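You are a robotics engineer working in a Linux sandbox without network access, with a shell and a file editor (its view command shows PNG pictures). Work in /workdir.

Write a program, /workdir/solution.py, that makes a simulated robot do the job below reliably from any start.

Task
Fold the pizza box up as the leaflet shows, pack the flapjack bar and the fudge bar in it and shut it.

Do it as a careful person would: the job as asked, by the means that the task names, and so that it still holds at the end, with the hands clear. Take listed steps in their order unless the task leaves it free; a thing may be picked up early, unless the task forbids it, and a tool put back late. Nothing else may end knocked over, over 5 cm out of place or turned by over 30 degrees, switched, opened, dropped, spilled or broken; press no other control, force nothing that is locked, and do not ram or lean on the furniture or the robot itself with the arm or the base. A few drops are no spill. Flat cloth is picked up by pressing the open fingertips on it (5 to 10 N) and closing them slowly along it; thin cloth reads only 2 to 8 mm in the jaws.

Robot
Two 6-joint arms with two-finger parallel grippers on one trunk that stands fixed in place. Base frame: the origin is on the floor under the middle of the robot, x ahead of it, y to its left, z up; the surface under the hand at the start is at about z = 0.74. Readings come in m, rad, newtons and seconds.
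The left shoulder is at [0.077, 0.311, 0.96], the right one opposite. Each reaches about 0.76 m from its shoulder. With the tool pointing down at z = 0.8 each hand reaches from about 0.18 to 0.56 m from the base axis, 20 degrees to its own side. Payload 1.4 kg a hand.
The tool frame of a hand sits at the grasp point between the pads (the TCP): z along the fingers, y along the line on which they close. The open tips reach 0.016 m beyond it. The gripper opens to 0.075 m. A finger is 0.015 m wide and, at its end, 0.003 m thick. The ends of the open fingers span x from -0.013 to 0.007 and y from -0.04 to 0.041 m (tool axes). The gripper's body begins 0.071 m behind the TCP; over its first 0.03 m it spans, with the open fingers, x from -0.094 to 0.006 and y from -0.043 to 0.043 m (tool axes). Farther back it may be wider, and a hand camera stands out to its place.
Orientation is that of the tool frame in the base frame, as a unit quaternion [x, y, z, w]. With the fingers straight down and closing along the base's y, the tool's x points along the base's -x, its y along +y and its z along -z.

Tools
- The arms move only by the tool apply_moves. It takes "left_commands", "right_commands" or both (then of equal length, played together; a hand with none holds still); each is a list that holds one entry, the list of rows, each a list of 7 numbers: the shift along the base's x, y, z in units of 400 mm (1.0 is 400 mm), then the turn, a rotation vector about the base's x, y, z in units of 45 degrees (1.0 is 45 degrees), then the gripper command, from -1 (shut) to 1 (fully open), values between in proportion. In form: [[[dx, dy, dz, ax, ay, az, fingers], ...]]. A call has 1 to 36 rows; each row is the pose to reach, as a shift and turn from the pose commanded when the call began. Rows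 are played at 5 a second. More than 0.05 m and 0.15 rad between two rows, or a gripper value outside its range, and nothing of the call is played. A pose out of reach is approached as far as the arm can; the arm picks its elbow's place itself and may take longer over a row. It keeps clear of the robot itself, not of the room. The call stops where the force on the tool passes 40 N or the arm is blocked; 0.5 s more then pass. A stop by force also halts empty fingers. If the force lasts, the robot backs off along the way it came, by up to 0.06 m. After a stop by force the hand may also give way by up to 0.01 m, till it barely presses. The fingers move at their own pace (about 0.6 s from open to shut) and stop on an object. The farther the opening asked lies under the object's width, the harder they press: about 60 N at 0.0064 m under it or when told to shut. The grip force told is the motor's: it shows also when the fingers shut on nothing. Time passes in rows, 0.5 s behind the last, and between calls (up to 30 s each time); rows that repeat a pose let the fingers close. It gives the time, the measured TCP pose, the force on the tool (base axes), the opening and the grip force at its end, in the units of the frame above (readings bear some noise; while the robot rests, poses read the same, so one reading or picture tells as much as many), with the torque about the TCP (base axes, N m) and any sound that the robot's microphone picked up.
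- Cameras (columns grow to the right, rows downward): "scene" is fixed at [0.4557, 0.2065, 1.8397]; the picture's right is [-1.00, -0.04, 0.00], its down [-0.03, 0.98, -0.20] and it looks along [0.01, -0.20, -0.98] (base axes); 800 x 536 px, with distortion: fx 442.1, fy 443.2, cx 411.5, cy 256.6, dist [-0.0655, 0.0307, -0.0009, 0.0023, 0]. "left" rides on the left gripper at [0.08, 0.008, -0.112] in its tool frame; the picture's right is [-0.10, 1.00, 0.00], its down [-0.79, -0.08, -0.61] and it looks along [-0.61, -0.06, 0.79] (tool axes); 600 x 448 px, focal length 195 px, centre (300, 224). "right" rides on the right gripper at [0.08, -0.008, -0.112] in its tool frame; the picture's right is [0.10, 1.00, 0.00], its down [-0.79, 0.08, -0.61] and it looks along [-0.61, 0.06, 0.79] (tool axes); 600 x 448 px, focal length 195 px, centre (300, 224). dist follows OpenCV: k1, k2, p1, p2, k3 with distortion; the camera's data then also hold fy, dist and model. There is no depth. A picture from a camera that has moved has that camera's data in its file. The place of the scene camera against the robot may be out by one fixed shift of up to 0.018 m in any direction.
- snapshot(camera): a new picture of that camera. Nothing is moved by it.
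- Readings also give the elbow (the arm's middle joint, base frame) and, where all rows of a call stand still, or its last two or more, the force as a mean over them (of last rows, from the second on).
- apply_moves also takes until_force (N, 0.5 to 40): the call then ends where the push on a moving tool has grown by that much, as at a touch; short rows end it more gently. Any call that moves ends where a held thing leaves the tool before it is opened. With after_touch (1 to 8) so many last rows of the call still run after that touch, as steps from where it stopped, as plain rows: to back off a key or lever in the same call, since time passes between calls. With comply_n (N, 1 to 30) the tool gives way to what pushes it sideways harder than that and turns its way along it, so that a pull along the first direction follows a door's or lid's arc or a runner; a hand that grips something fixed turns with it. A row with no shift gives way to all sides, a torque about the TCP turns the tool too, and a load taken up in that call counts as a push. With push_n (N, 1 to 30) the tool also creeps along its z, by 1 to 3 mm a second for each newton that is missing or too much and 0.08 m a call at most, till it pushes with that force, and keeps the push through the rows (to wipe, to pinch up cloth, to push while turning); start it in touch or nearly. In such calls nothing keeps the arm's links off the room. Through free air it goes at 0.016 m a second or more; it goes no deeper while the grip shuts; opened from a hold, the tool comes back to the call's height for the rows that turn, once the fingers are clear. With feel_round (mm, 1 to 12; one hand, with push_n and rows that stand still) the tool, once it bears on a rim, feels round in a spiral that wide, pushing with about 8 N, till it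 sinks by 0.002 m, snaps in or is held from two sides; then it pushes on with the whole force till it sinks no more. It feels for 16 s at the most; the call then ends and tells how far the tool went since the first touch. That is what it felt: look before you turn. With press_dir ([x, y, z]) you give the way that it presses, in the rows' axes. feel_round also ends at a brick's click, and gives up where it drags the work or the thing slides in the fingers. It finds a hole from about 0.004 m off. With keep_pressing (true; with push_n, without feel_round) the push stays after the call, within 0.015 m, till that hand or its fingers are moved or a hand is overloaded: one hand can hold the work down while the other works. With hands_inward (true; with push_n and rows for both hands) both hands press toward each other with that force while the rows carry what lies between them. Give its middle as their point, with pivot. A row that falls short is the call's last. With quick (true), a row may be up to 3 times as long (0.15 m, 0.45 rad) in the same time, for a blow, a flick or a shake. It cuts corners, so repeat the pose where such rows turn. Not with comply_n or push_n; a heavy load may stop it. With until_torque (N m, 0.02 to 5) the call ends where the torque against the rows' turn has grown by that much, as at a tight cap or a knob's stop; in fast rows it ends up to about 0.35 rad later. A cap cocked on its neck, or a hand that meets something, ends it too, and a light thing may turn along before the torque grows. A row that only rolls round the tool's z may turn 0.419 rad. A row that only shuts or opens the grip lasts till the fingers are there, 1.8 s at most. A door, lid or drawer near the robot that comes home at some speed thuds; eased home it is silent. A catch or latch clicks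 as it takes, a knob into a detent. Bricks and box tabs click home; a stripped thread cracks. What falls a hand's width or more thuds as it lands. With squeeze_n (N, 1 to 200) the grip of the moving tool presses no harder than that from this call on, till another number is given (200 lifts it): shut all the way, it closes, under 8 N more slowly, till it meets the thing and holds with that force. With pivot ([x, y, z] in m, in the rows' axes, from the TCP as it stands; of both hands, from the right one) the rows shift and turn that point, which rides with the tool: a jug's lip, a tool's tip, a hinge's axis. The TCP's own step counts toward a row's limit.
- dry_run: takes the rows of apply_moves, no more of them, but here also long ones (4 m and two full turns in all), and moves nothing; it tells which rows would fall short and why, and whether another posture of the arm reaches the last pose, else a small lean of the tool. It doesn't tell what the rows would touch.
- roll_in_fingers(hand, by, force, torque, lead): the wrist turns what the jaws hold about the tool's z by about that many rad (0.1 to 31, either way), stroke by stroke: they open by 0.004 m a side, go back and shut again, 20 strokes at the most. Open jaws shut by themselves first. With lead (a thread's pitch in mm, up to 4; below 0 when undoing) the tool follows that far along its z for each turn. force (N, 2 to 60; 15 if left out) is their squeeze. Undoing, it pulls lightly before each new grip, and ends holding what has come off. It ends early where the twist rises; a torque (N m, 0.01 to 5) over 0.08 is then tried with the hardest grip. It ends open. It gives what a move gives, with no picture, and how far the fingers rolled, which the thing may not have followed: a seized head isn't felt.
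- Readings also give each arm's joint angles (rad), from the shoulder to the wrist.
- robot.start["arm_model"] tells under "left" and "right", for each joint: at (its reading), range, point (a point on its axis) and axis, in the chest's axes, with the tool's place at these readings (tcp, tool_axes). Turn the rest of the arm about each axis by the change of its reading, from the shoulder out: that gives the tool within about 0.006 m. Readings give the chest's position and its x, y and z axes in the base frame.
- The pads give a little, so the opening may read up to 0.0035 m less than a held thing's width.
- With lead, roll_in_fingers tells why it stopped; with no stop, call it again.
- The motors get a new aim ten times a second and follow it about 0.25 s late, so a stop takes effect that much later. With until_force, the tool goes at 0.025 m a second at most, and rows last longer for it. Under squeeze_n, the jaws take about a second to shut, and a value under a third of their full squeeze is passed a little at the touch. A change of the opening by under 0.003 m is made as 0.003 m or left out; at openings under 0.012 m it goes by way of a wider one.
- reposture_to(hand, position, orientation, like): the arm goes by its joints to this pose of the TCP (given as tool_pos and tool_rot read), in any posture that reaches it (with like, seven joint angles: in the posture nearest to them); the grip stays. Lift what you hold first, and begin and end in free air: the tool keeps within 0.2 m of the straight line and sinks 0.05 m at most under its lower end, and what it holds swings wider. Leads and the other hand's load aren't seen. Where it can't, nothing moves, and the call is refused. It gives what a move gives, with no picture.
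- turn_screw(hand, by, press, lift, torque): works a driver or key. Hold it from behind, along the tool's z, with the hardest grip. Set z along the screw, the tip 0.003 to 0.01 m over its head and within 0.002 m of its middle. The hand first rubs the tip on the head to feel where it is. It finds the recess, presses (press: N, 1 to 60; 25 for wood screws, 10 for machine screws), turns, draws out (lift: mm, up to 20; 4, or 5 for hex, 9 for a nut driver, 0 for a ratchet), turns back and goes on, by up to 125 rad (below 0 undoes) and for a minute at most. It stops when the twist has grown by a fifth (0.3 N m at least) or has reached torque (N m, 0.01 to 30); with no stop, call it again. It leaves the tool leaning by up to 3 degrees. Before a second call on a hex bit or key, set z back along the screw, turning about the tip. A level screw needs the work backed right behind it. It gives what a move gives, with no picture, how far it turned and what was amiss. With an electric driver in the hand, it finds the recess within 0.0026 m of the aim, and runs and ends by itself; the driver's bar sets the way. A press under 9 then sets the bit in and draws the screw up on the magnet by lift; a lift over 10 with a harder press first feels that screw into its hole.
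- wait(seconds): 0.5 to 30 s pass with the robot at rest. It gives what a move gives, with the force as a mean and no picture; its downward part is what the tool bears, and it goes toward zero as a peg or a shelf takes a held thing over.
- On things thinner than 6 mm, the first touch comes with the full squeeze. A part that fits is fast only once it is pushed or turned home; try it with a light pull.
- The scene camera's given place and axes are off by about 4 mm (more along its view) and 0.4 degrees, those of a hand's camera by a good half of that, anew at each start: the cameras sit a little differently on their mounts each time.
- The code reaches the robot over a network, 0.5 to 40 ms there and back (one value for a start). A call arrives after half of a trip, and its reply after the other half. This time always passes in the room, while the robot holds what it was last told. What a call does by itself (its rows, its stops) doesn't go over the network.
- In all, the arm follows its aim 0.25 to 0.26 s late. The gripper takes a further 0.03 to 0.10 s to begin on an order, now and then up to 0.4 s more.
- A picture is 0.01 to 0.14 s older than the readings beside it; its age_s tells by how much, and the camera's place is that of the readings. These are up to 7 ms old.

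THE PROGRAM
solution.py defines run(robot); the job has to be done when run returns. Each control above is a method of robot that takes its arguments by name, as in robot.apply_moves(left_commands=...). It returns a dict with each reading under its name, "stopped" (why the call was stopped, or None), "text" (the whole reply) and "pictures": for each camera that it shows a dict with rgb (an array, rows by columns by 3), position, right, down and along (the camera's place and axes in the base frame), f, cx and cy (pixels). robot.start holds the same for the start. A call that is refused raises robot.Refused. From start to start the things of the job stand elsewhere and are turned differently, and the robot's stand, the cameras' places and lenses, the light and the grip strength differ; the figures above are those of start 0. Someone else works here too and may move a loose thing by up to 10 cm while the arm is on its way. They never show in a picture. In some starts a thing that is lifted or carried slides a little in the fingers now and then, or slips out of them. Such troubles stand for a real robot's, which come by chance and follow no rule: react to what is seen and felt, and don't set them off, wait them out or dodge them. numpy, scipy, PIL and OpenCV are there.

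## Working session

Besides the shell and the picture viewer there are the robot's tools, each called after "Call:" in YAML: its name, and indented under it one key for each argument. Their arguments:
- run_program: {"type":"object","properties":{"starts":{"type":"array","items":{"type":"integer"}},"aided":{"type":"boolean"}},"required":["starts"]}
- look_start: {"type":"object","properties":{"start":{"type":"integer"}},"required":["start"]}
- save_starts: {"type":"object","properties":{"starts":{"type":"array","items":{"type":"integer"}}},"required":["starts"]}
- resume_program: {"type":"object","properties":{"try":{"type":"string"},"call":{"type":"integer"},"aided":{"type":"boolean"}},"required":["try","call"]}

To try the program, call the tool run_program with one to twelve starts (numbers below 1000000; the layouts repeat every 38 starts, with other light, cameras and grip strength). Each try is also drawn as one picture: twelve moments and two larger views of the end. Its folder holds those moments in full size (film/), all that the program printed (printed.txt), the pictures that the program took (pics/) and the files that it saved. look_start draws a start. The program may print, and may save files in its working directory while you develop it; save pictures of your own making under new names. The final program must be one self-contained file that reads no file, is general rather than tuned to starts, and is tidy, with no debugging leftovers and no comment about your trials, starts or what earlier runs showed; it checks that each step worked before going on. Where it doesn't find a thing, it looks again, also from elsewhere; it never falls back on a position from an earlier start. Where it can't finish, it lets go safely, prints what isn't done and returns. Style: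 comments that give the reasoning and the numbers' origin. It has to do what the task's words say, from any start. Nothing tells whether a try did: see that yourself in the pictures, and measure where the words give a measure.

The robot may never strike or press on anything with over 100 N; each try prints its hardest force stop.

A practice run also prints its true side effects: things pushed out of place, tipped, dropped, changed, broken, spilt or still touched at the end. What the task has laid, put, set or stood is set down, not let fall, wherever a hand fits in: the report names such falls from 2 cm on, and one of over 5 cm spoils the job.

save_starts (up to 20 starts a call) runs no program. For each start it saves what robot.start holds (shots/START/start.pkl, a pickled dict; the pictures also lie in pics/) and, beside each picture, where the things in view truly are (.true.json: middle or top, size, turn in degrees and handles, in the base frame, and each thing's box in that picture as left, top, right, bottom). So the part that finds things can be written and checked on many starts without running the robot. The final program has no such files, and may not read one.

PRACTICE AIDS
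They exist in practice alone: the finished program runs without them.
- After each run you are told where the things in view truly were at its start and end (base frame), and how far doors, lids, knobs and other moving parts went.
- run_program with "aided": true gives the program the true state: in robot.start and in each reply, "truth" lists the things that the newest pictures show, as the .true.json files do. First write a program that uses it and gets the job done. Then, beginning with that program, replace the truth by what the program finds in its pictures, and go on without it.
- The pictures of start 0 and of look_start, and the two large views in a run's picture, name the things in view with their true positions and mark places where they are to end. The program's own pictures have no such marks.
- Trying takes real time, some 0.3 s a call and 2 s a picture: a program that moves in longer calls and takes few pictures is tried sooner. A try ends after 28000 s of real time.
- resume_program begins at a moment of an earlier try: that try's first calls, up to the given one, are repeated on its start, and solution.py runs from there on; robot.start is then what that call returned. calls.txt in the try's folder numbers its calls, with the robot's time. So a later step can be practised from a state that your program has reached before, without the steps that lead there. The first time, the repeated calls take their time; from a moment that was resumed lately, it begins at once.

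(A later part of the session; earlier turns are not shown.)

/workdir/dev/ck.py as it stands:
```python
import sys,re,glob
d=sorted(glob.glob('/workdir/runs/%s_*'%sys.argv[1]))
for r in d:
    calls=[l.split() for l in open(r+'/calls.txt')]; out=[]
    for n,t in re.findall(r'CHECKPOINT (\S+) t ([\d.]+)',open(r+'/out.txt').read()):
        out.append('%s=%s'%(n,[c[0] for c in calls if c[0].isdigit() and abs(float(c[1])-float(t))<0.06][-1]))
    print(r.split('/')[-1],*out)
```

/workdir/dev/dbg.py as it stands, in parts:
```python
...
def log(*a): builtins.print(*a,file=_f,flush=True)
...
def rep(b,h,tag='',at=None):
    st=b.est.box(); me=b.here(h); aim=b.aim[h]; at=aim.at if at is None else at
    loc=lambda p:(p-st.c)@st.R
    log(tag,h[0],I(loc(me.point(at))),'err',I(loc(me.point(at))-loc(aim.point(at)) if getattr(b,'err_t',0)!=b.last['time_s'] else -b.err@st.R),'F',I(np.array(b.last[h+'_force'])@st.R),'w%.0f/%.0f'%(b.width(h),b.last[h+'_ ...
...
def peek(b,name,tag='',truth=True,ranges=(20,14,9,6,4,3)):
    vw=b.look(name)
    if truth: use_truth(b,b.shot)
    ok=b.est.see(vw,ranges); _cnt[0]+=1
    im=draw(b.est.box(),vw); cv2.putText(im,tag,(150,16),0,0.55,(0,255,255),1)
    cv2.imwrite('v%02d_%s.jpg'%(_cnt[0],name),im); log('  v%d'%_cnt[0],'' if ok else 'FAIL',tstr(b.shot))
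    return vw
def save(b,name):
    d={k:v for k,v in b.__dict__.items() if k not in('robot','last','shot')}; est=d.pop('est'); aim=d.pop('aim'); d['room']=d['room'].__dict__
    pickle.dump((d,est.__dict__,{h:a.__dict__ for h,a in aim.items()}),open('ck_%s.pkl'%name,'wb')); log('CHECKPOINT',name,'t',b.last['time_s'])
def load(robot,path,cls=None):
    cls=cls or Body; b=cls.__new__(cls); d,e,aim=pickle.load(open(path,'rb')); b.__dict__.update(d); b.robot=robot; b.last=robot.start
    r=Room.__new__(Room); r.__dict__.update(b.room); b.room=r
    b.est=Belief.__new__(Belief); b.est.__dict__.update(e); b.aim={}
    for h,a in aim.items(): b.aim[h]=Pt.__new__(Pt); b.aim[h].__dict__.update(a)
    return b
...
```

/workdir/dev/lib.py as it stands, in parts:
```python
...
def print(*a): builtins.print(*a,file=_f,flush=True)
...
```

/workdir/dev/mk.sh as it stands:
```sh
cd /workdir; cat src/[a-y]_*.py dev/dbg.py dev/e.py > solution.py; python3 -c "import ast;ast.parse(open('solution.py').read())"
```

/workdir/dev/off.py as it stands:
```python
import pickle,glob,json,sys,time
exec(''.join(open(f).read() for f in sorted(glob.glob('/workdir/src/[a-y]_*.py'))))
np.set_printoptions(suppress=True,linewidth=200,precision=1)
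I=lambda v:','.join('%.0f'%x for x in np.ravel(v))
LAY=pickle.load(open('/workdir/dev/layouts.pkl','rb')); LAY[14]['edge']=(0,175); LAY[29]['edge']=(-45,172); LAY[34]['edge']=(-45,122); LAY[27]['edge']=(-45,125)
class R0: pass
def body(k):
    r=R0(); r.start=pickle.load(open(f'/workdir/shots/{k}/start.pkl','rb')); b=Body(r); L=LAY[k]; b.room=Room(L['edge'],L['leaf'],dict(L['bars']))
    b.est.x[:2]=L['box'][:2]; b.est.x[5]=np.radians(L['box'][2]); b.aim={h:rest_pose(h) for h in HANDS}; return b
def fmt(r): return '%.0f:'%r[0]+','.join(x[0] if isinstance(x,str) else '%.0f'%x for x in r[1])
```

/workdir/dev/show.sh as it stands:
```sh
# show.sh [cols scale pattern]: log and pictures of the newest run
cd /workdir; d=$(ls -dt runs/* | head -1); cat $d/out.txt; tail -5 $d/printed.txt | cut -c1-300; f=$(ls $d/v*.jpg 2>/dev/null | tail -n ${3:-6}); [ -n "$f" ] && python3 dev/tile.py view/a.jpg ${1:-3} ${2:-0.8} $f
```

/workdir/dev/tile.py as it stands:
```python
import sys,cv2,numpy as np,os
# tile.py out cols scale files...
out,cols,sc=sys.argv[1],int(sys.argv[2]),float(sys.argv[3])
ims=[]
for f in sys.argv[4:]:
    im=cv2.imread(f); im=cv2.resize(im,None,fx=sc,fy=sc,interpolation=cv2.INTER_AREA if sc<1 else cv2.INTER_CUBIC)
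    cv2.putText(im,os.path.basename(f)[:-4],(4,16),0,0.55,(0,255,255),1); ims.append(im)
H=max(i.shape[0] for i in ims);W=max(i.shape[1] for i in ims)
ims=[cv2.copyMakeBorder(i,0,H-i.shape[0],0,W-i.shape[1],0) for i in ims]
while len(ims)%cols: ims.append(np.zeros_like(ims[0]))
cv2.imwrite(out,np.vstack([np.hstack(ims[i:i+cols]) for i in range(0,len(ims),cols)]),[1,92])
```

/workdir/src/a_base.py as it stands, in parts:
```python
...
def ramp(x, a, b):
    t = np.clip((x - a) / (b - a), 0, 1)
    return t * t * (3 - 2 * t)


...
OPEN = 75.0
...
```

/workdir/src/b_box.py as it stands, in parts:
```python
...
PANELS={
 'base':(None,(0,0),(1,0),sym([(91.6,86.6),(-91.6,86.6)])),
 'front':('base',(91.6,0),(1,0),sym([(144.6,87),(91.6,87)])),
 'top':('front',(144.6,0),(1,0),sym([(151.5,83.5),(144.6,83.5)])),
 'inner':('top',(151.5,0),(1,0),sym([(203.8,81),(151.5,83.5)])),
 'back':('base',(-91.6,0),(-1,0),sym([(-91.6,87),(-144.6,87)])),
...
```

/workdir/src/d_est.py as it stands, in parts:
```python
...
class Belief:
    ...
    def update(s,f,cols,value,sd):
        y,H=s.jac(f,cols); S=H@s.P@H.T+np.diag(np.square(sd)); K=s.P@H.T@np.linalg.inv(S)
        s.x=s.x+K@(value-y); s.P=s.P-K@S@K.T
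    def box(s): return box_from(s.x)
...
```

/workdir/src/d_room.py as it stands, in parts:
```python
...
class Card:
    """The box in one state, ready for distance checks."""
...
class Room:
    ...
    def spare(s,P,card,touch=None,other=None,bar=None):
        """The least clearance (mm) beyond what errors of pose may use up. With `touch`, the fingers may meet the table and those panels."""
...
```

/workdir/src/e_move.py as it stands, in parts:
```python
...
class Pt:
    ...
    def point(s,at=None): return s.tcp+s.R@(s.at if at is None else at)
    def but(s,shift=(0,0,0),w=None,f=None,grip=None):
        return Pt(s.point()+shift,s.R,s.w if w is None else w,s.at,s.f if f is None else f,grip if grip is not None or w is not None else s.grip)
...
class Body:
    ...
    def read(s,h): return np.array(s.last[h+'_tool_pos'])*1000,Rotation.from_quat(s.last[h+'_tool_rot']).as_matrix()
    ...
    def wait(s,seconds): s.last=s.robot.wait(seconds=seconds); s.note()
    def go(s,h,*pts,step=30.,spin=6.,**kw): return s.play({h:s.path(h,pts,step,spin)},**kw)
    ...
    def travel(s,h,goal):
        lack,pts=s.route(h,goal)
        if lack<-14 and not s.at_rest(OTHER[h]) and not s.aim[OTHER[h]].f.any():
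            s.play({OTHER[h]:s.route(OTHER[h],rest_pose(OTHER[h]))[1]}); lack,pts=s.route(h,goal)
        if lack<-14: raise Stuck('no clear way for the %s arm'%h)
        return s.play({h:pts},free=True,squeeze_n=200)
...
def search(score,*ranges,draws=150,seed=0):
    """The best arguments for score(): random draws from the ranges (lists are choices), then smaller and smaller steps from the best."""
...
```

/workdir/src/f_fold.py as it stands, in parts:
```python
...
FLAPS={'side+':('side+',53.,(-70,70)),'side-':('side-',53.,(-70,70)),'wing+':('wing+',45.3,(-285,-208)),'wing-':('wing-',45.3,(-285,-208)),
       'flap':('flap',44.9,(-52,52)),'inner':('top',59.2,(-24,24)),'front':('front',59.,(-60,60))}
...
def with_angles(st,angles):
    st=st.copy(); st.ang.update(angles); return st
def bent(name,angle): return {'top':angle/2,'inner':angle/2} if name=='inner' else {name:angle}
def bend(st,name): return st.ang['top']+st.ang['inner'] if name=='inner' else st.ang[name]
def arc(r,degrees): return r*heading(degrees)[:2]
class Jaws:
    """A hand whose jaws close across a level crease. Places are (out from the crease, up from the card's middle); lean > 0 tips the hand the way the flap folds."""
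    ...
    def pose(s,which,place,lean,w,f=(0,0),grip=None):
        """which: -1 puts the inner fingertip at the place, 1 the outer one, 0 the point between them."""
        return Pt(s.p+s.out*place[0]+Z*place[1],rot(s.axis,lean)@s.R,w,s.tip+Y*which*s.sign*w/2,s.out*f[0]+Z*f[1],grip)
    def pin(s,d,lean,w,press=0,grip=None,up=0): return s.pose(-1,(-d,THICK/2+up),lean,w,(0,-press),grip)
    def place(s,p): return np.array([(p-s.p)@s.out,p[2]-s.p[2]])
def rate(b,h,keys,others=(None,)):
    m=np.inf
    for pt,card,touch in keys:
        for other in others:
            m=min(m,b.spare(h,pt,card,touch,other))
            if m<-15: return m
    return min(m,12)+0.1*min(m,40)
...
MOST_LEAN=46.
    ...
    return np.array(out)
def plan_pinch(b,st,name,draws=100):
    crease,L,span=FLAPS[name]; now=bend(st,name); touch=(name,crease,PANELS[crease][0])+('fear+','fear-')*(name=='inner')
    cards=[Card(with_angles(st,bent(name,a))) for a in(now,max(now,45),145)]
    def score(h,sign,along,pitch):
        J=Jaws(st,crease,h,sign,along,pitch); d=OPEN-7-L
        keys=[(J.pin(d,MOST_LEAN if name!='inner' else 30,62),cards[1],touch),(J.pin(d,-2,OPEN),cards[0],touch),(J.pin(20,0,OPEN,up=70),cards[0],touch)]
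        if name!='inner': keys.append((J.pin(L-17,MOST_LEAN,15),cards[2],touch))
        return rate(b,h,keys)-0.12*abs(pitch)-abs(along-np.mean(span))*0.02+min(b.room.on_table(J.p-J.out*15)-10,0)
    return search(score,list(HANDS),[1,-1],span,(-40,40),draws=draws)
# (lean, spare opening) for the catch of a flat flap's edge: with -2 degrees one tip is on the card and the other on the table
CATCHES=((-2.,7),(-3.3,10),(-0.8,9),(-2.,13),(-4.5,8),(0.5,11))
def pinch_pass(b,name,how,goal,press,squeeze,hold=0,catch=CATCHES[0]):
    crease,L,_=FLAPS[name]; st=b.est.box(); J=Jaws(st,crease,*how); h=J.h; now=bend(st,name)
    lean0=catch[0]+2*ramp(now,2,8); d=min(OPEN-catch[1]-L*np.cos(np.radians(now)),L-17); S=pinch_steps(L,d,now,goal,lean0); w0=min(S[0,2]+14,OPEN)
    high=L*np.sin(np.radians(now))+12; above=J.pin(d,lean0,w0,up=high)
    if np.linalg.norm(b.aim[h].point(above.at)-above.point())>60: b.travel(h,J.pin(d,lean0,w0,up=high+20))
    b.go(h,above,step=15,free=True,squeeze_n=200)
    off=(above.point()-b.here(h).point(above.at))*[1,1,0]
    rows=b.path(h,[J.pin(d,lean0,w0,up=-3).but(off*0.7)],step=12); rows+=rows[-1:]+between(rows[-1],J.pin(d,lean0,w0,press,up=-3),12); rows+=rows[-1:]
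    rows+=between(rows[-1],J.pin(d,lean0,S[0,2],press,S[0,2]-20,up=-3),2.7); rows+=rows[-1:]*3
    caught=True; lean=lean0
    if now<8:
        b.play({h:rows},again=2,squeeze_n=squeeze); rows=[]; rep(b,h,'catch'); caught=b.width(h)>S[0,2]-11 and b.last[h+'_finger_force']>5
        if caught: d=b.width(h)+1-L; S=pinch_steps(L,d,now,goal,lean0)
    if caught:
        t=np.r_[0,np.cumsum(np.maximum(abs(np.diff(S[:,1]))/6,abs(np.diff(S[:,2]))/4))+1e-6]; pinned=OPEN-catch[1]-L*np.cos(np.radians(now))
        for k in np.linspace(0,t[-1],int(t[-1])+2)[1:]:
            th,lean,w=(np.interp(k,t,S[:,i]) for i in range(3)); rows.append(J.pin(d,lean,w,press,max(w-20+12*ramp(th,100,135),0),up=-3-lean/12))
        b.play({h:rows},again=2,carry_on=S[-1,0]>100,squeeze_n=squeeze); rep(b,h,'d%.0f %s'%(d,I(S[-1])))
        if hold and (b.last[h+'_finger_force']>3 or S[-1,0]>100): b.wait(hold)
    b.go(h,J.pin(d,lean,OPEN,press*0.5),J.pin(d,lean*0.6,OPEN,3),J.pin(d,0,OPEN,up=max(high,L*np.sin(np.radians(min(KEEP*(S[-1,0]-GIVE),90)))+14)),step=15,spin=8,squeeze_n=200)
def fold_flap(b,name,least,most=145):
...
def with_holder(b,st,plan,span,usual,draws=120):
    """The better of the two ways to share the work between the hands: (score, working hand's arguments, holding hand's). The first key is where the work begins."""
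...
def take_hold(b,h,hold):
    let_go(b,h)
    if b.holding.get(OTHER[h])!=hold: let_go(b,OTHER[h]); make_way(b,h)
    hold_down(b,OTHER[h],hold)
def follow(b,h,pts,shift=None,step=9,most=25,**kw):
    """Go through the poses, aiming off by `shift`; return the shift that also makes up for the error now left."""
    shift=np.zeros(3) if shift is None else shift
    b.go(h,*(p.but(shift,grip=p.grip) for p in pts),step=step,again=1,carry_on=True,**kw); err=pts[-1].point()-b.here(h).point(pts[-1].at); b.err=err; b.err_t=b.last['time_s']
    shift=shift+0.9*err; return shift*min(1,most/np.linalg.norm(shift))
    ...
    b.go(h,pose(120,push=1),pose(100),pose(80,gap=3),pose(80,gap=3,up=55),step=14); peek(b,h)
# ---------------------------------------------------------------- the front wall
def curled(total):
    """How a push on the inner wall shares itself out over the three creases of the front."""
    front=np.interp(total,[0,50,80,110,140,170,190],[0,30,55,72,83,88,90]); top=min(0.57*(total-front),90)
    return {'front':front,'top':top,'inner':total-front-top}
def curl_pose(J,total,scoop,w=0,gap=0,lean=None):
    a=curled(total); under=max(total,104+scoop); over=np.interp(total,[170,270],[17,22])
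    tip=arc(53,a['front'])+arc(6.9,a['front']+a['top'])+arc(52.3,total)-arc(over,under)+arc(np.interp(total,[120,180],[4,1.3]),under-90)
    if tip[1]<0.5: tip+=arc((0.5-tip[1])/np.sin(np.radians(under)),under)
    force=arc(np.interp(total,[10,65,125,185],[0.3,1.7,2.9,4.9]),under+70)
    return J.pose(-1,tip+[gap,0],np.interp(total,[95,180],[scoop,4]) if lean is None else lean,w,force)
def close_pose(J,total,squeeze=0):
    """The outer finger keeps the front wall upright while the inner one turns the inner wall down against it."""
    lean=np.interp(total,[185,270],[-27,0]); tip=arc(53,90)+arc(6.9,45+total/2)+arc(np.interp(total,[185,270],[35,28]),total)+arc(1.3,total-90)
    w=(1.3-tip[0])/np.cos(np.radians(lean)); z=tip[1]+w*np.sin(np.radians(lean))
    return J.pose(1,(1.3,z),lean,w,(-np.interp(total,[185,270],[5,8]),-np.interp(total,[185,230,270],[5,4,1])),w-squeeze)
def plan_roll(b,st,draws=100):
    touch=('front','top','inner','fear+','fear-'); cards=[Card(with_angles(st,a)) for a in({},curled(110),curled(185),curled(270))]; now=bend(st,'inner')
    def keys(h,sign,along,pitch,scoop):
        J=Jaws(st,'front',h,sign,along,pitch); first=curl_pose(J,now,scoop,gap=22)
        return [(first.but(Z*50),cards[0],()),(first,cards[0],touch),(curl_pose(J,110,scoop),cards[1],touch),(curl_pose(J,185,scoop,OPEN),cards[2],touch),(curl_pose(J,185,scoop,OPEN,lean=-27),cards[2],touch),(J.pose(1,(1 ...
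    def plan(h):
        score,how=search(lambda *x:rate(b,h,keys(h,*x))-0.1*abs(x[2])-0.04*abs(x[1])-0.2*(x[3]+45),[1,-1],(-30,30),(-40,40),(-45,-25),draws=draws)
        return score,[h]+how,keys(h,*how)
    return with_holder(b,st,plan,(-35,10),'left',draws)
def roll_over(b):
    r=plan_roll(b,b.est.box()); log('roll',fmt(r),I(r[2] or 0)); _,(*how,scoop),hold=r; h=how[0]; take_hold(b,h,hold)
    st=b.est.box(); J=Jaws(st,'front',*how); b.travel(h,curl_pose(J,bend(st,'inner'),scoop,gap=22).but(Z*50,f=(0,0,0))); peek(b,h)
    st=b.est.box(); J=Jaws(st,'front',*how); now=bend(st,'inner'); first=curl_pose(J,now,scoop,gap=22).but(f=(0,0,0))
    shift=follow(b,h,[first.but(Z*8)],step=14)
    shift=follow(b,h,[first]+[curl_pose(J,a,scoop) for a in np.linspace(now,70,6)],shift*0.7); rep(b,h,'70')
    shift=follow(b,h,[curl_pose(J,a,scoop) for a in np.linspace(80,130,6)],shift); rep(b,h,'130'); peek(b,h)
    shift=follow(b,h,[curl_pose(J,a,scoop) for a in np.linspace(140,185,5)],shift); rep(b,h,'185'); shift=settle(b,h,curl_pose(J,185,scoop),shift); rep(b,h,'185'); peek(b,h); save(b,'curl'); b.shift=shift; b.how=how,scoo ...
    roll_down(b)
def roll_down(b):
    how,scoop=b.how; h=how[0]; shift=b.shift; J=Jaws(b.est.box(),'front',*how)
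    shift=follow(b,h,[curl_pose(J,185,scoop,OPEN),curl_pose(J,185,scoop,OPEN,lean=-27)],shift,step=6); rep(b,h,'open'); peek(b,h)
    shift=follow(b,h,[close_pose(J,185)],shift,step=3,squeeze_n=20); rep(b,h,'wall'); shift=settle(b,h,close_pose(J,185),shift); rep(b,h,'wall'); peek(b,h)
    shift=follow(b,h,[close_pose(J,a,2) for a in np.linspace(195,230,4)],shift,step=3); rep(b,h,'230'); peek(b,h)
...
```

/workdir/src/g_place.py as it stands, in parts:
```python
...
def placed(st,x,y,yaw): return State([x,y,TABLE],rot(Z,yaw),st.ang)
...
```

View /workdir/view/a.jpg

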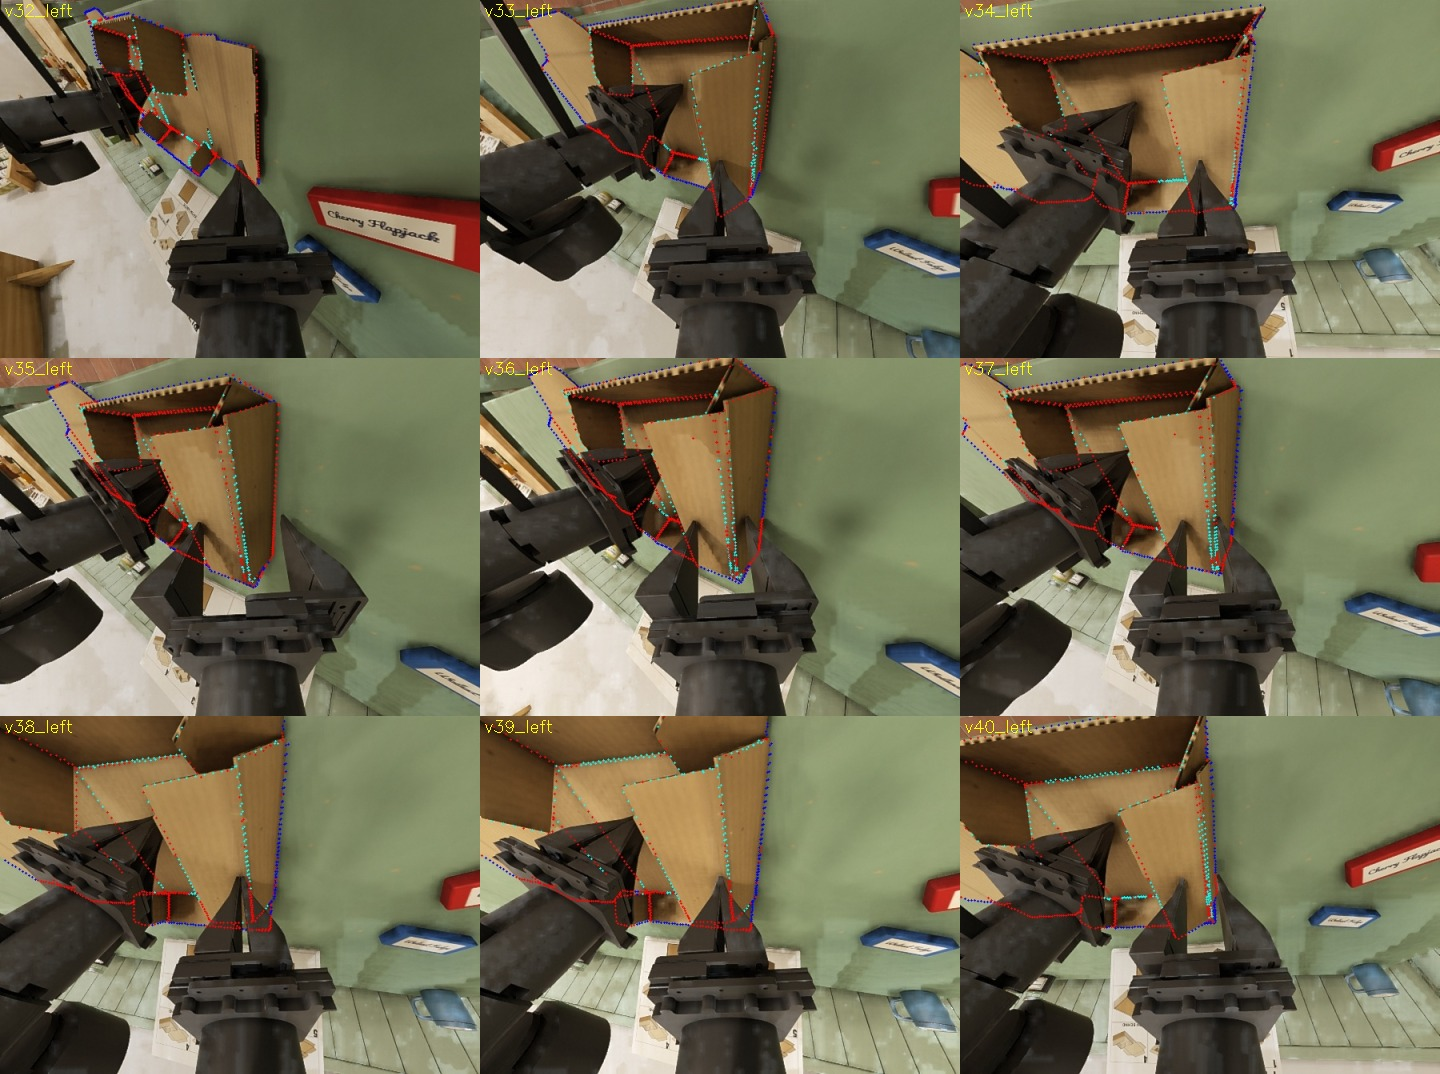

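```bash
cd /workdir; python3 - <<'E'
s=open('src/f_fold.py').read()
i=s.index('# ---------------------------------------------------------------- the front wall')
s=s[:i]+'''# ---------------------------------------------------------------- the front wall
def curled(total):
    """The three creases of the front as the inner wall goes round: the front wall lags, so as not to push the ears in before the inner wall has hooked over them."""
    front=np.interp(total,[0,50,80,110,140,170,195,220,240,270],[0,29,48,58,63,70,78,84,88,90]); top=min(0.57*(total-front),90)
    return {'front':front,'top':top,'inner':total-front-top}
def curl_pose(J,total,scoop,gap=0,squeeze=0):
    a=curled(total); under=max(total,104+scoop); over=np.interp(total,[170,270],[17,24])
    tip=arc(53,a['front'])+arc(6.9,a['front']+a['top'])+arc(52.3,total)-arc(over,under)+arc(np.interp(total,[100,170],[4,1.3]),under-90)
    if tip[1]<0.5: tip+=arc((0.5-tip[1])/np.sin(np.radians(under)),under)
    force=[np.interp(total,[10,65,110,140,170,200,240,270],v) for v in([0,-1.2,-2.2,-2.2,-1.5,-1.5,-3,-3],[0.3,1.2,0,-2,-5,-7,-6,-3])]
    lean=np.interp(total,[75,130,215,270],[scoop,-15,-15,0])
    wall=(1.3-tip@arc(1,a['front']-90))/np.cos(np.radians(lean+90-a['front']))
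    w=OPEN*ramp(total,90,140) if total<170 else min(wall+np.interp(total,[170,208],[30,0]),OPEN)
    return J.pose(-1,tip+[gap,0],lean,w,force,w-squeeze)
def plan_roll(b,st,draws=100):
    touch=('front','top','inner','fear+','fear-'); cards=[Card(with_angles(st,a)) for a in({},curled(110),curled(170),curled(215),curled(270))]; now=bend(st,'inner')
    def keys(h,sign,along,pitch,scoop):
        J=Jaws(st,'front',h,sign,along,pitch); first=curl_pose(J,now,scoop,gap=22)
        return [(first.but(Z*50),cards[0],()),(first,cards[0],touch)]+[(curl_pose(J,a,scoop),c,touch) for a,c in zip((110,170,215,270),cards[1:])]
    def plan(h):
        score,how=search(lambda *x:rate(b,h,keys(h,*x))-0.1*abs(x[2])-0.04*abs(x[1])-0.2*(x[3]+45),[1,-1],(-30,30),(-40,40),(-45,-25),draws=draws)
        return score,[h]+how,keys(h,*how)
    return with_holder(b,st,plan,(-35,10),'left',draws)
def roll_over(b):
    r=plan_roll(b,b.est.box()); log('roll',fmt(r),I(r[2] or 0)); _,(*how,scoop),hold=r; h=how[0]; take_hold(b,h,hold)
    st=b.est.box(); J=Jaws(st,'front',*how); b.travel(h,curl_pose(J,bend(st,'inner'),scoop,gap=22).but(Z*50,f=(0,0,0))); peek(b,h)
    st=b.est.box(); J=Jaws(st,'front',*how); now=bend(st,'inner'); first=curl_pose(J,now,scoop,gap=22).but(f=(0,0,0))
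    shift=follow(b,h,[first.but(Z*8)],step=14); b.how=how,scoop
    shift=follow(b,h,[first]+[curl_pose(J,a,scoop) for a in np.linspace(now,70,6)],shift*0.7,most=10); rep(b,h,'70')
    shift=follow(b,h,[curl_pose(J,a,scoop) for a in np.linspace(80,140,7)],shift*0.6,most=10); rep(b,h,'140'); b.shift=shift; save(b,'curl')
    roll_down(b)
def roll_down(b):
    how,scoop=b.how; h=how[0]; shift=b.shift; J=Jaws(b.est.box(),'front',*how); last=140
    for a in(175,205,235,270):
        shift=follow(b,h,[curl_pose(J,t,scoop,squeeze=4*ramp(t,205,230)) for t in np.linspace(last,a,7)[1:]],shift*0.7,step=4,most=12,squeeze_n=20); rep(b,h,str(a)); last=a; peek(b,h)
    b.go(h,curl_pose(J,270,scoop).but(shift*0.5,grip=0),squeeze_n=45); b.wait(1.5); rep(b,h,'hard'); peek(b,h)
    b.go(h,J.pose(0,(-3,26),0,30),J.pose(0,(-3,80),0,30),step=14,squeeze_n=200); peek(b,h)
'''
s=s.replace("CATCHES=((-2.,7),(-3.3,10),(-0.8,9),(-2.,13),(-4.5,8),(0.5,11))","CATCHES=((-3.8,7),(-2.5,7),(-5.,7),(-1.2,7),(-3.2,9),(-6.,7))")
open('src/f_fold.py','w').write(s)
E
cat > dev/e.py <<'E'
def run(robot):
    b=load(robot,'/workdir/runs/030_start26/ck_inner.pkl'); roll_over(b)
E
cat > dev/t11.py <<'E'
exec(open('/workdir/dev/off.py').read())
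b=body(26); st=placed(b.est.box(),396,-148,90); J=Jaws(st,'front','left',1,0,0)
for t in (12,40,70,90,110,130,150,170,190,205,220,240,255,270):
    p=curl_pose(J,t,-45); print(t,I(list(curled(t).values())),J.place(p.point()),J.place(p.point(J.tip+Y*p.w/2)),'w%.0f'%p.w)
E
python3 dev/t11.py; sh dev/mk.sh; python3 dev/ck.py 030
```

```text
12 7,3,2 [105.2   1.8] [105.2   1.8] w0
40 23,10,7 [89.3 41.6] [89.3 41.6] w0
70 42,16,12 [59.1 72.9] [59.1 72.9] w0
90 51,22,17 [39.1 83.3] [39.1 83.3] w0
110 58,30,22 [19.7 86.2] [43.4 74.7] w26
130 61,39,30 [ 3.7 82.2] [68.6 64.8] w67
150 65,48,36 [-10.2  73.9] [62.3 54.5] w75
170 70,57,43 [-20.6  62.7] [49.2 44. ] w72
190 76,65,49 [-26.5  51.2] [25.  37.4] w53
205 80,71,54 [-27.5  42.9] [ 9.3 33. ] w38
220 84,78,58 [-26.2  35.5] [ 4.3 28.1] w31
240 88,87,65 [-21.3  27.9] [ 2.2 24.6] w24
255 89,90,76 [-14.8  25.1] [ 1.7 23.9] w17
270 90,90,90 [-8.2 24.7] [ 1.3 24.7] w10
030_start14
030_start26 sides=73 ears=108 inner=134 curl=146 curl=146 roll=163
```

Call:
resume_program:
  try: "030_start26"
  call: 134
  aided: true

```text
start 26: the program ran to its end; ended at 325 s after 20 calls; force stops 1, the hardest at 40 N; side effects: stall box is still touched; stall box inner is still touched; picture: runs/032_start26/film.png
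truly, at the start (base frame, m): pizza box middle [0.404, -0.175, 0.741], turned 175.0 degrees; flapjack bar middle [0.431, 0.183, 0.748], turned 121.0 degrees; pizza box inside top [0.404, -0.176, 0.743], turned 175.0 degrees; fudge bar middle [0.575, 0.191, 0.748], turned 79.0 degrees; pizza box right side middle [0.292, -0.164, 0.741], turned to -0.0 degrees (shut 90.0, open 0.0); pizza box right front ear middle [0.303, -0.047, 0.741], turned to -0.0 degrees (shut 90.0, open 0.0); pizza box right back ear middle [0.281, -0.281, 0.741], turned to 0.0 degrees (shut 90.0, open 0.0); pizza box front wall middle [0.416, -0.057, 0.741], turned to -0.0 degrees (shut 90.0, open 0.0); pizza box wall top middle [0.419, -0.027, 0.741], turned to -0.0 degrees (shut 90.0, open 0.0); pizza box back wall middle [0.393, -0.292, 0.741], turned to -0.0 degrees (shut 90.0, open 0.0); pizza box inner wall middle [0.421, 0.002, 0.741], turned to -0.0 degrees (shut 90.0, open 0.0); pizza box left side middle [0.517, -0.185, 0.741], turned to 0.0 degrees (shut 90.0, open 0.0); pizza box left front ear middle [0.528, -0.068, 0.741], turned to -0.0 degrees (shut 90.0, open 0.0); pizza box right lid wing middle [0.28, -0.399, 0.741], turned to 0.0 degrees (shut 90.0, open 0.0); pizza box left back ear middle [0.506, -0.302, 0.741], turned to 0.0 degrees (shut 90.0, open 0.0); pizza box lid middle [0.382, -0.405, 0.741], turned to 0.0 degrees (shut 90.0, open 0.0)
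truly, at the end (base frame, m): pizza box middle [0.397, -0.15, 0.741], turned 180.0 degrees; flapjack bar middle [0.431, 0.183, 0.748], turned 121.0 degrees; pizza box inside top [0.397, -0.152, 0.743], turned 180.0 degrees; fudge bar middle [0.575, 0.191, 0.748], turned 79.0 degrees; pizza box inner wall middle [0.397, -0.076, 0.825], turned to 7.2 degrees (shut 90.0, open 0.0); pizza box wall top middle [0.397, -0.064, 0.798], turned to 11.0 degrees (shut 90.0, open 0.0); pizza box front wall middle [0.397, -0.061, 0.768], turned to 95.4 degrees (shut 90.0, open 0.0); pizza box right front ear middle [0.322, -0.068, 0.779], turned to 102.4 degrees (shut 90.0, open 0.0); pizza box back wall middle [0.396, -0.268, 0.742], turned to 0.0 degrees (shut 90.0, open 0.0); pizza box left back ear middle [0.47, -0.244, 0.779], turned to 79.4 degrees (shut 90.0, open 0.0); pizza box left side middle [0.496, -0.151, 0.765], turned to 61.0 degrees (shut 90.0, open 0.0); pizza box right back ear middle [0.321, -0.244, 0.779], turned to 78.1 degrees (shut 90.0, open 0.0); pizza box left front ear middle [0.471, -0.069, 0.779], turned to 102.3 degrees (shut 90.0, open 0.0); pizza box right side middle [0.296, -0.149, 0.764], turned to 59.4 degrees (shut 90.0, open 0.0); pizza box lid middle [0.395, -0.381, 0.742], turned to -0.0 degrees (shut 90.0, open 0.0); pizza box left lid wing middle [0.498, -0.385, 0.742], turned to 0.0 degrees (shut 90.0, open 0.0)
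truly, parts that move: pizza box right side turns from 90 (shut) to 0 (open) degrees: -0 at the start, -0 to 136.1 on the way, 59.4 at the end; pizza box right front ear turns from 90 (shut) to 0 (open) degrees: -0 at the start, -2.5 to 159.5 on the way, 102.4 at the end; pizza box right back ear turns from 90 (shut) to 0 (open) degrees: 0 at the start, -2.5 to 147.4 on the way, 78.1 at the end; pizza box front wall turns from 90 (shut) to 0 (open) degrees: -0 at the start, -0.2 to 123.3 on the way, 95.4 at the end; pizza box wall top turns from 90 (shut) to 0 (open) degrees: -0 at the start, -0 to 24.6 on the way, 11 at the end; pizza box back wall turns from 90 (shut) to 0 (open) degrees: -0 at the start, -0 to 0.1 on the way, 0 at the end; pizza box inner wall turns from 90 (shut) to 0 (open) degrees: -0 at the start, -0.4 to 19.7 on the way, 7.2 at the end; pizza box left side turns from 90 (shut) to 0 (open) degrees: 0 at the start, 0 to 138.6 on the way, 61 at the end
```

```bash
cd /workdir; sh dev/show.sh 3 0.7 6
```

```text
roll 11:l,1,22,-8,-43 -32,-11,12,1,-18
hold r -34,-8,-1 err -2,3,-3 F 2,0,21 w0/40 | top=7 inner=5 side+=67 side-=68 fear+=80 fear-=73 bear+=78 bear-=79 B396,-150,90
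  v1  
70 l 154,26,71 err 3,4,-3 F 3,1,-3 w0/40 | front=31 top=24 inner=17
140 l 85,23,81 err -3,1,1 F 6,5,2 w75/0 | front=86 top=18 inner=12 fear+=89 fear-=89
CHECKPOINT curl t 308.5
175 l 83,23,58 err 14,0,-4 F 8,4,7 w67/0 | front=98 top=13 inner=7 fear+=112 fear-=113
  v2  
205 l 71,22,54 err 6,0,10 F 6,1,12 w37/0 | front=110 top=16 side+=62 side-=62 fear+=151 fear-=152
  v3  
235 l 62,22,50 err -7,0,19 F 9,5,14 w23/0 | front=119 top=19 side+=52 side-=52 fear+=160 fear-=158
  v4  
270 l 58,21,49 err -26,-1,23 F 5,4,10 w5/0 | front=123 top=16 side+=45 side-=45
  v5  
hard l 57,19,50 err -31,-3,29 F -4,-1,8 w0/24 | side+=43 fear+=154
  v6  
  v7  front=95 top=11 side+=59 side-=61 fear+=102 fear-=102
```

View /workdir/view/a.jpg

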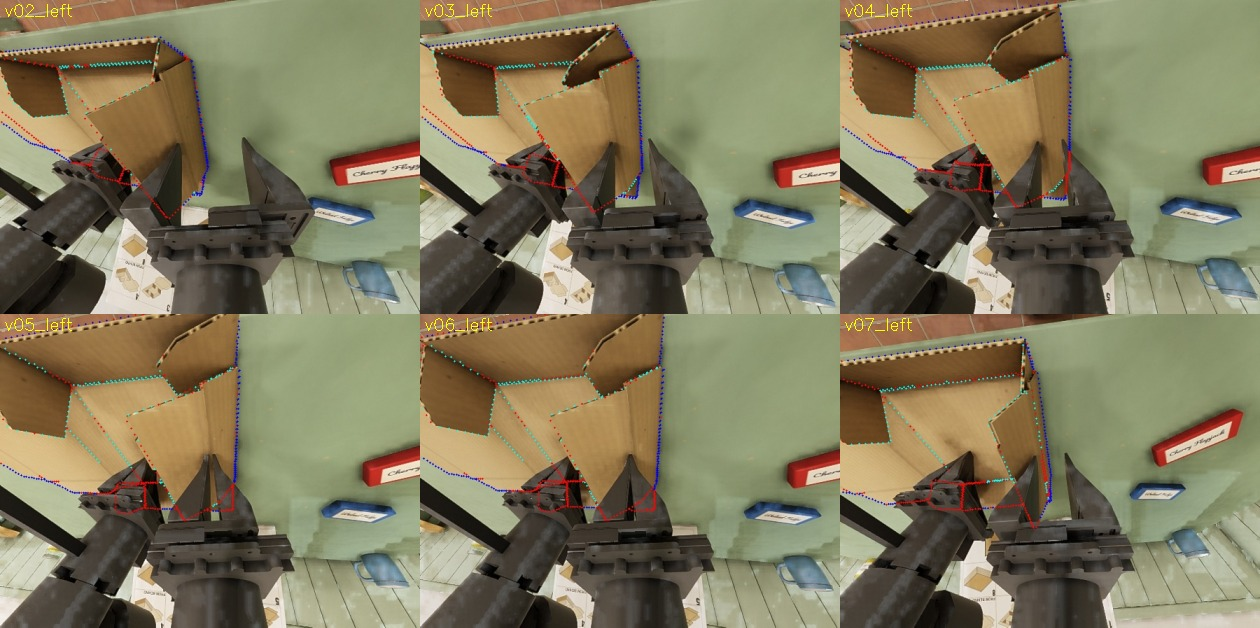

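```bash
cd /workdir; python3 - <<'E'
s=open('src/f_fold.py').read()
s=s.replace("""touch=(name,crease,PANELS[crease][0])+('fear+','fear-')*(name=='inner')
    cards=[Card(with_angles(st,bent(name,a))) for a in(now,max(now,45),145)]""","""touch=(name,crease,PANELS[crease][0])
    cards=[Card(with_angles(st,bent(name,a))) for a in(now,max(now,45),135)]""")
s=s.replace("""        keys=[(J.pin(d,MOST_LEAN if name!='inner' else 30,62),cards[1],touch),(J.pin(d,-2,OPEN),cards[0],touch),(J.pin(20,0,OPEN,up=70),cards[0],touch)]
        if name!='inner': keys.append((J.pin(L-17,MOST_LEAN,15),cards[2],touch))
""","""        keys=[(J.pin(d,MOST_LEAN,62),cards[1],touch),(J.pin(d,-2,OPEN),cards[0],touch),(J.pin(20,0,OPEN,up=70),cards[0],touch),(J.pin(farthest(name),MOST_LEAN,20),cards[2],touch)]
""")
s=s.replace("def plan_pinch(","def farthest(name): return 28 if name=='inner' else FLAPS[name][1]-17\ndef plan_pinch(")
s=s.replace("np.cos(np.radians(now)),L-17); S=","np.cos(np.radians(now)),farthest(name)); S=")
open('src/f_fold.py','w').write(s)
E
cat > dev/t11.py <<'E'
exec(open('/workdir/dev/off.py').read())
b=body(26); b.room.bars={}
for p in((396,-148,90),(380,-100,70),(400,-60,100),(420,-120,60)):
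  st=placed(b.est.box(),*p); st.ang.update({'side+':68,'side-':68,'fear+':79,'fear-':79,'bear+':79,'bear-':79})
  r=plan_pinch(b,st,'inner'); print(p,fmt(r)); h=r[1][0]; J=Jaws(st,'top',*r[1])
  for d,l,w,a in((9,46,62,60),(28,46,62,60),(28,46,20,135)):
    print('  ',b.spare(h,J.pin(d,l,w),Card(with_angles(st,bent('inner',a))),('inner','top','front')),{k:int(v) for k,v in b.room.why.items()})
E
python3 dev/t11.py
```

```text
(396, -148, 90) 3:r,1,14,-12
   4.070900974356103 {'card': 4, 'table': 12, 'chest': 76, 'leaflet': 207, 'bar': 949, 'arm': 1000}
   6.602597338999715 {'card': 6, 'table': 12, 'chest': 76, 'leaflet': 208, 'bar': 949, 'arm': 1000}
   4.131158320297288 {'card': 4, 'table': 12, 'chest': 76, 'leaflet': 208, 'bar': 949, 'arm': 1000}
(380, -100, 70) 1:r,1,13,-15
   2.8719505212022334 {'card': 2, 'table': 12, 'chest': 90, 'leaflet': 208, 'bar': 949, 'arm': 1000}
   6.602150970962054 {'card': 6, 'table': 12, 'chest': 83, 'leaflet': 215, 'bar': 949, 'arm': 1000}
   2.425438132207276 {'card': 2, 'table': 12, 'chest': 78, 'leaflet': 215, 'bar': 949, 'arm': 1000}
(400, -60, 100) 3:r,1,14,-12
   4.070900974356194 {'card': 4, 'table': 12, 'chest': 69, 'leaflet': 209, 'bar': 949, 'arm': 1000}
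   6.602597338999509 {'card': 6, 'table': 12, 'chest': 73, 'leaflet': 207, 'bar': 949, 'arm': 1000}
   4.1311583202973665 {'card': 4, 'table': 12, 'chest': 75, 'leaflet': 207, 'bar': 949, 'arm': 1000}
(420, -120, 60) -3:l,1,11,-20
   0.11898590720267777 {'card': 0, 'table': 11, 'chest': 65, 'leaflet': 162, 'bar': 949, 'arm': 1000}
   6.597618073881113 {'card': 6, 'table': 11, 'chest': 62, 'leaflet': 172, 'bar': 949, 'arm': 1000}
   -0.062372578947922364 {'card': 0, 'table': 11, 'chest': 57, 'leaflet': 184, 'bar': 949, 'arm': 1000}
```

```bash
cd /workdir; python3 - <<'E'
s=open('src/f_fold.py').read()
i=s.index('# ---------------------------------------------------------------- the front wall')
s=s[:i]+'''# ---------------------------------------------------------------- the front wall
def curled(total,preset):
    """The three creases of the front as the inner wall goes round: the front wall lags, so as not to push the ears in before the inner wall has hooked over them."""
    front=np.interp(total,[preset,preset+28,112+preset/2,182,205,240,270],[0,12,45,70,80,88,90]); top=min(0.56*(total-front),90)
    return {'front':front,'top':top,'inner':total-front-top}
def curl_pose(J,total,preset,gap=0,squeeze=0):
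    a=curled(total,preset); over=np.interp(total,[170,270],[15,24]); lean=np.interp(total,[215,270],[-15,0]); under=max(total,104+lean)
    tip=arc(53,a['front'])+arc(6.9,a['front']+a['top'])+arc(52.3,total)-arc(over,under)+arc(np.interp(total,[100,170],[3,1.3]),under-90)
    force=[np.interp(total,[preset,preset+28,137,182,205,240,270],v) for v in([0,-1.5,-2.5,-1.5,-1.5,-3,-3],[0,0,-2,-5.5,-7,-6,-3])]
    wall=(1.3-tip@arc(1,a['front']-90))/np.cos(np.radians(lean+90-a['front']))
    w=OPEN if total<170 else min(wall+np.interp(total,[170,208],[36,0]),OPEN)
    return J.pose(-1,tip+[gap,0],lean,w,force,w-squeeze)
def plan_roll(b,st,draws=100):
    touch=('front','top','inner','fear+','fear-'); now=bend(st,'inner'); stages=(now,140,175,215,270); cards=[Card(with_angles(st,curled(a,now))) for a in stages]
    def keys(h,sign,along,pitch):
        J=Jaws(st,'front',h,sign,along,pitch); first=curl_pose(J,now,now,gap=10)
        return [(first.but(Z*50),cards[0],()),(first,cards[0],touch)]+[(curl_pose(J,a,now),c,touch) for a,c in zip(stages[1:],cards[1:])]
    def plan(h):
        score,how=search(lambda *x:rate(b,h,keys(h,*x))-0.1*abs(x[2])-0.04*abs(x[1]),[1,-1],(-30,30),(-40,40),draws=draws)
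        return score,[h]+how,keys(h,*how)
    return with_holder(b,st,plan,(-35,10),'left',draws)
def roll_over(b):
    r=plan_roll(b,b.est.box()); log('roll',fmt(r),I(r[2] or 0)); _,how,hold=r; h=how[0]; take_hold(b,h,hold)
    st=b.est.box(); now=bend(st,'inner'); b.travel(h,curl_pose(Jaws(st,'front',*how),now,now,gap=10).but(Z*50)); peek(b,h)
    st=b.est.box(); J=Jaws(st,'front',*how); now=bend(st,'inner')
    shift=follow(b,h,[curl_pose(J,now,now,gap=10)],step=14); last=now
    for a in(110,145,175,205,235,270):
        shift=follow(b,h,[curl_pose(J,t,now,squeeze=4*ramp(t,205,230)) for t in np.linspace(last,a,6)[1:]],shift*0.7,step=7 if a<170 else 4,most=12,squeeze_n=20); rep(b,h,str(a)); last=a
        if a>140: peek(b,h)
    b.go(h,curl_pose(J,270,now).but(shift*0.5,grip=0),squeeze_n=45); b.wait(1.5); rep(b,h,'hard'); peek(b,h)
    b.go(h,J.pose(0,(-3,26),0,30),J.pose(0,(-3,80),0,30),step=14,squeeze_n=200); peek(b,h)
'''
open('src/f_fold.py','w').write(s)
E
cat > dev/e.py <<'E'
def run(robot):
    b=load(robot,'/workdir/runs/030_start26/ck_inner.pkl'); fold_flap(b,'inner',42,112); save(b,'inner'); roll_over(b); save(b,'roll')
E
cat > dev/t11.py <<'E'
exec(open('/workdir/dev/off.py').read())
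b=body(26); st=placed(b.est.box(),396,-148,90); J=Jaws(st,'front','left',1,0,0)
for t in (50,70,90,110,130,150,170,190,205,220,240,255,270):
    p=curl_pose(J,t,50); print(t,I(list(curled(t,50).values())),J.place(p.point()),J.place(p.point(J.tip+Y*p.w/2)),'w%.0f'%p.w)
E
python3 dev/t11.py; sh dev/mk.sh
```

```text
50 0,28,22 [95.4 28.3] [167.9   8.8] w75
70 9,34,27 [78.1 46.7] [150.5  27.3] w75
90 19,40,31 [56.8 60.2] [129.2  40.8] w75
110 30,45,35 [37.6 69.1] [110.   49.7] w75
130 41,50,39 [17.6 71.8] [90.1 52.4] w75
150 52,55,43 [-1.  68.7] [71.5 49.3] w75
170 63,60,47 [-16.5  60.9] [56.  41.5] w75
190 73,65,51 [-25.3  50.5] [29.7 35.7] w57
205 80,70,55 [-28.3  42.4] [ 9.9 32.2] w39
220 83,76,60 [-26.4  34.9] [ 4.5 27.5] w32
240 88,85,67 [-21.6  27.6] [ 2.1 24.2] w24
255 89,90,76 [-14.9  24.8] [ 1.7 23.6] w17
270 90,90,90 [-8.2 24.7] [ 1.3 24.7] w10
```

Call:
resume_program:
  try: "030_start26"
  call: 134
  aided: true

```text
start 26: the program ran to its end; ended at 350 s after 33 calls; force stops 0; side effects: stall box is still touched; picture: runs/033_start26/film.png
truly, at the start (base frame, m): pizza box middle [0.404, -0.175, 0.741], turned 175.0 degrees; flapjack bar middle [0.431, 0.183, 0.748], turned 121.0 degrees; pizza box inside top [0.404, -0.176, 0.743], turned 175.0 degrees; fudge bar middle [0.575, 0.191, 0.748], turned 79.0 degrees; pizza box right side middle [0.292, -0.164, 0.741], turned to -0.0 degrees (shut 90.0, open 0.0); pizza box right front ear middle [0.303, -0.047, 0.741], turned to -0.0 degrees (shut 90.0, open 0.0); pizza box right back ear middle [0.281, -0.281, 0.741], turned to 0.0 degrees (shut 90.0, open 0.0); pizza box front wall middle [0.416, -0.057, 0.741], turned to -0.0 degrees (shut 90.0, open 0.0);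 pizza box wall top middle [0.419, -0.027, 0.741], turned to -0.0 degrees (shut 90.0, open 0.0); pizza box back wall middle [0.393, -0.292, 0.741], turned to -0.0 degrees (shut 90.0, open 0.0); pizza box inner wall middle [0.421, 0.002, 0.741], turned to -0.0 degrees (shut 90.0, open 0.0); pizza box left side middle [0.517, -0.185, 0.741], turned to 0.0 degrees (shut 90.0, open 0.0); pizza box left front ear middle [0.528, -0.068, 0.741], turned to -0.0 degrees (shut 90.0, open 0.0); pizza box right lid wing middle [0.28, -0.399, 0.741], turned to 0.0 degrees (shut 90.0, open 0.0); pizza box left back ear middle [0.506, -0.302, 0.741], turned to 0.0 degrees (shut 90.0, open 0.0); pizza box lid middle [0.382, -0.405, 0.741], turned to 0.0 degrees (shut 90.0, open 0.0)
truly, at the end (base frame, m): pizza box middle [0.398, -0.155, 0.741], turned 179.0 degrees; flapjack bar middle [0.431, 0.183, 0.748], turned 121.0 degrees; pizza box inside top [0.398, -0.157, 0.743], turned 179.0 degrees; fudge bar middle [0.575, 0.191, 0.748], turned 79.0 degrees; pizza box back wall middle [0.397, -0.273, 0.742], turned to 0.1 degrees (shut 90.0, open 0.0); pizza box left back ear middle [0.467, -0.249, 0.777], turned to 79.3 degrees (shut 90.0, open 0.0); pizza box right front ear middle [0.329, -0.061, 0.777], turned to 79.6 degrees (shut 90.0, open 0.0); pizza box left side middle [0.495, -0.156, 0.766], turned to 68.3 degrees (shut 90.0, open 0.0); pizza box left front ear middle [0.469, -0.061, 0.777], turned to 78.0 degrees (shut 90.0, open 0.0); pizza box inner wall middle [0.4, 0.0, 0.77], turned to 68.6 degrees (shut 90.0, open 0.0); pizza box right back ear middle [0.327, -0.248, 0.777], turned to 78.0 degrees (shut 90.0, open 0.0); pizza box front wall middle [0.4, -0.037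, 0.742], turned to 0.7 degrees (shut 90.0, open 0.0); pizza box right side middle [0.301, -0.154, 0.766], turned to 67.0 degrees (shut 90.0, open 0.0); pizza box wall top middle [0.4, -0.007, 0.743], turned to 13.1 degrees (shut 90.0, open 0.0); pizza box lid middle [0.396, -0.386, 0.742], turned to -0.1 degrees (shut 90.0, open 0.0); pizza box left lid wing middle [0.498, -0.391, 0.742], turned to 0.0 degrees (shut 90.0, open 0.0)
truly, parts that move: pizza box right side turns from 90 (shut) to 0 (open) degrees: -0 at the start, -0 to 67 on the way, 67 at the end; pizza box right front ear turns from 90 (shut) to 0 (open) degrees: -0 at the start, -0 to 79.7 on the way, 79.6 at the end; pizza box right back ear turns from 90 (shut) to 0 (open) degrees: 0 at the start, 0 to 78.1 on the way, 78 at the end; pizza box front wall turns from 90 (shut) to 0 (open) degrees: -0 at the start, -0.1 to 0.7 on the way, 0.7 at the end; pizza box wall top turns from 90 (shut) to 0 (open) degrees: -0 at the start, -0 to 31.4 on the way, 13.1 at the end; pizza box back wall turns from 90 (shut) to 0 (open) degrees: -0 at the start, -0 to 0.1 on the way, 0.1 at the end; pizza box inner wall turns from 90 (shut) to 0 (open) degrees: -0 at the start, -0 to 116.7 on the way, 68.6 at the end; pizza box left side turns from 90 (shut) to 0 (open) degrees: 0 at the start, 0 to 68.3 on the way, 68.3 at the end
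```

```bash
cd /workdir; sh dev/show.sh 3 0.7 6
```

```text
inner 5:r,1,12,-9
  v1  top=7 inner=5 side+=67 side-=68 fear+=80 fear-=73 bear+=78 bear-=79 B397,-150,90
d10 66,46,62 r 140,8,-7 err 5,-5,-3 F -2,5,24 w51/11 | top=23 inner=44
  v2  top=10 inner=20 fear-=68 B397,-158,90
d17 112,46,36 r 124,11,-10 err -3,-1,-6 F -4,2,25 w17/0 | top=31 inner=106 fear-=71
  v3  top=14 inner=58
CHECKPOINT inner t 316.8
roll 13:l,1,6,-7 -31,-8,8,-2,-26
hold r -34,-5,0 err -4,3,-3 F 1,0,20 w0/40 | 
  v4  
110 l 132,10,59 err -2,5,-2 F 4,6,0 w75/0 | 
145 l 98,10,62 err -2,4,-5 F 3,4,0 w75/0 | 
  v5  
175 l 85,10,45 err 12,4,-15 F 5,6,1 w75/0 | inner=62
  v6  
205 l 88,10,25 err 25,4,-19 F 3,-1,3 w40/1 | top=28 inner=117 fear-=74
  v7  
235 l 66,16,16 err -3,10,-15 F 4,4,0 w21/0 | top=13 inner=69 fear-=78
  v8  
270 l 72,10,28 err -12,5,2 F 5,4,1 w8/0 | 
  v9  
hard l 78,10,18 err -9,7,-10 F 0,0,-1 w0/18 | 
  v10  
  v11 FAIL 
CHECKPOINT roll t 349.7
```

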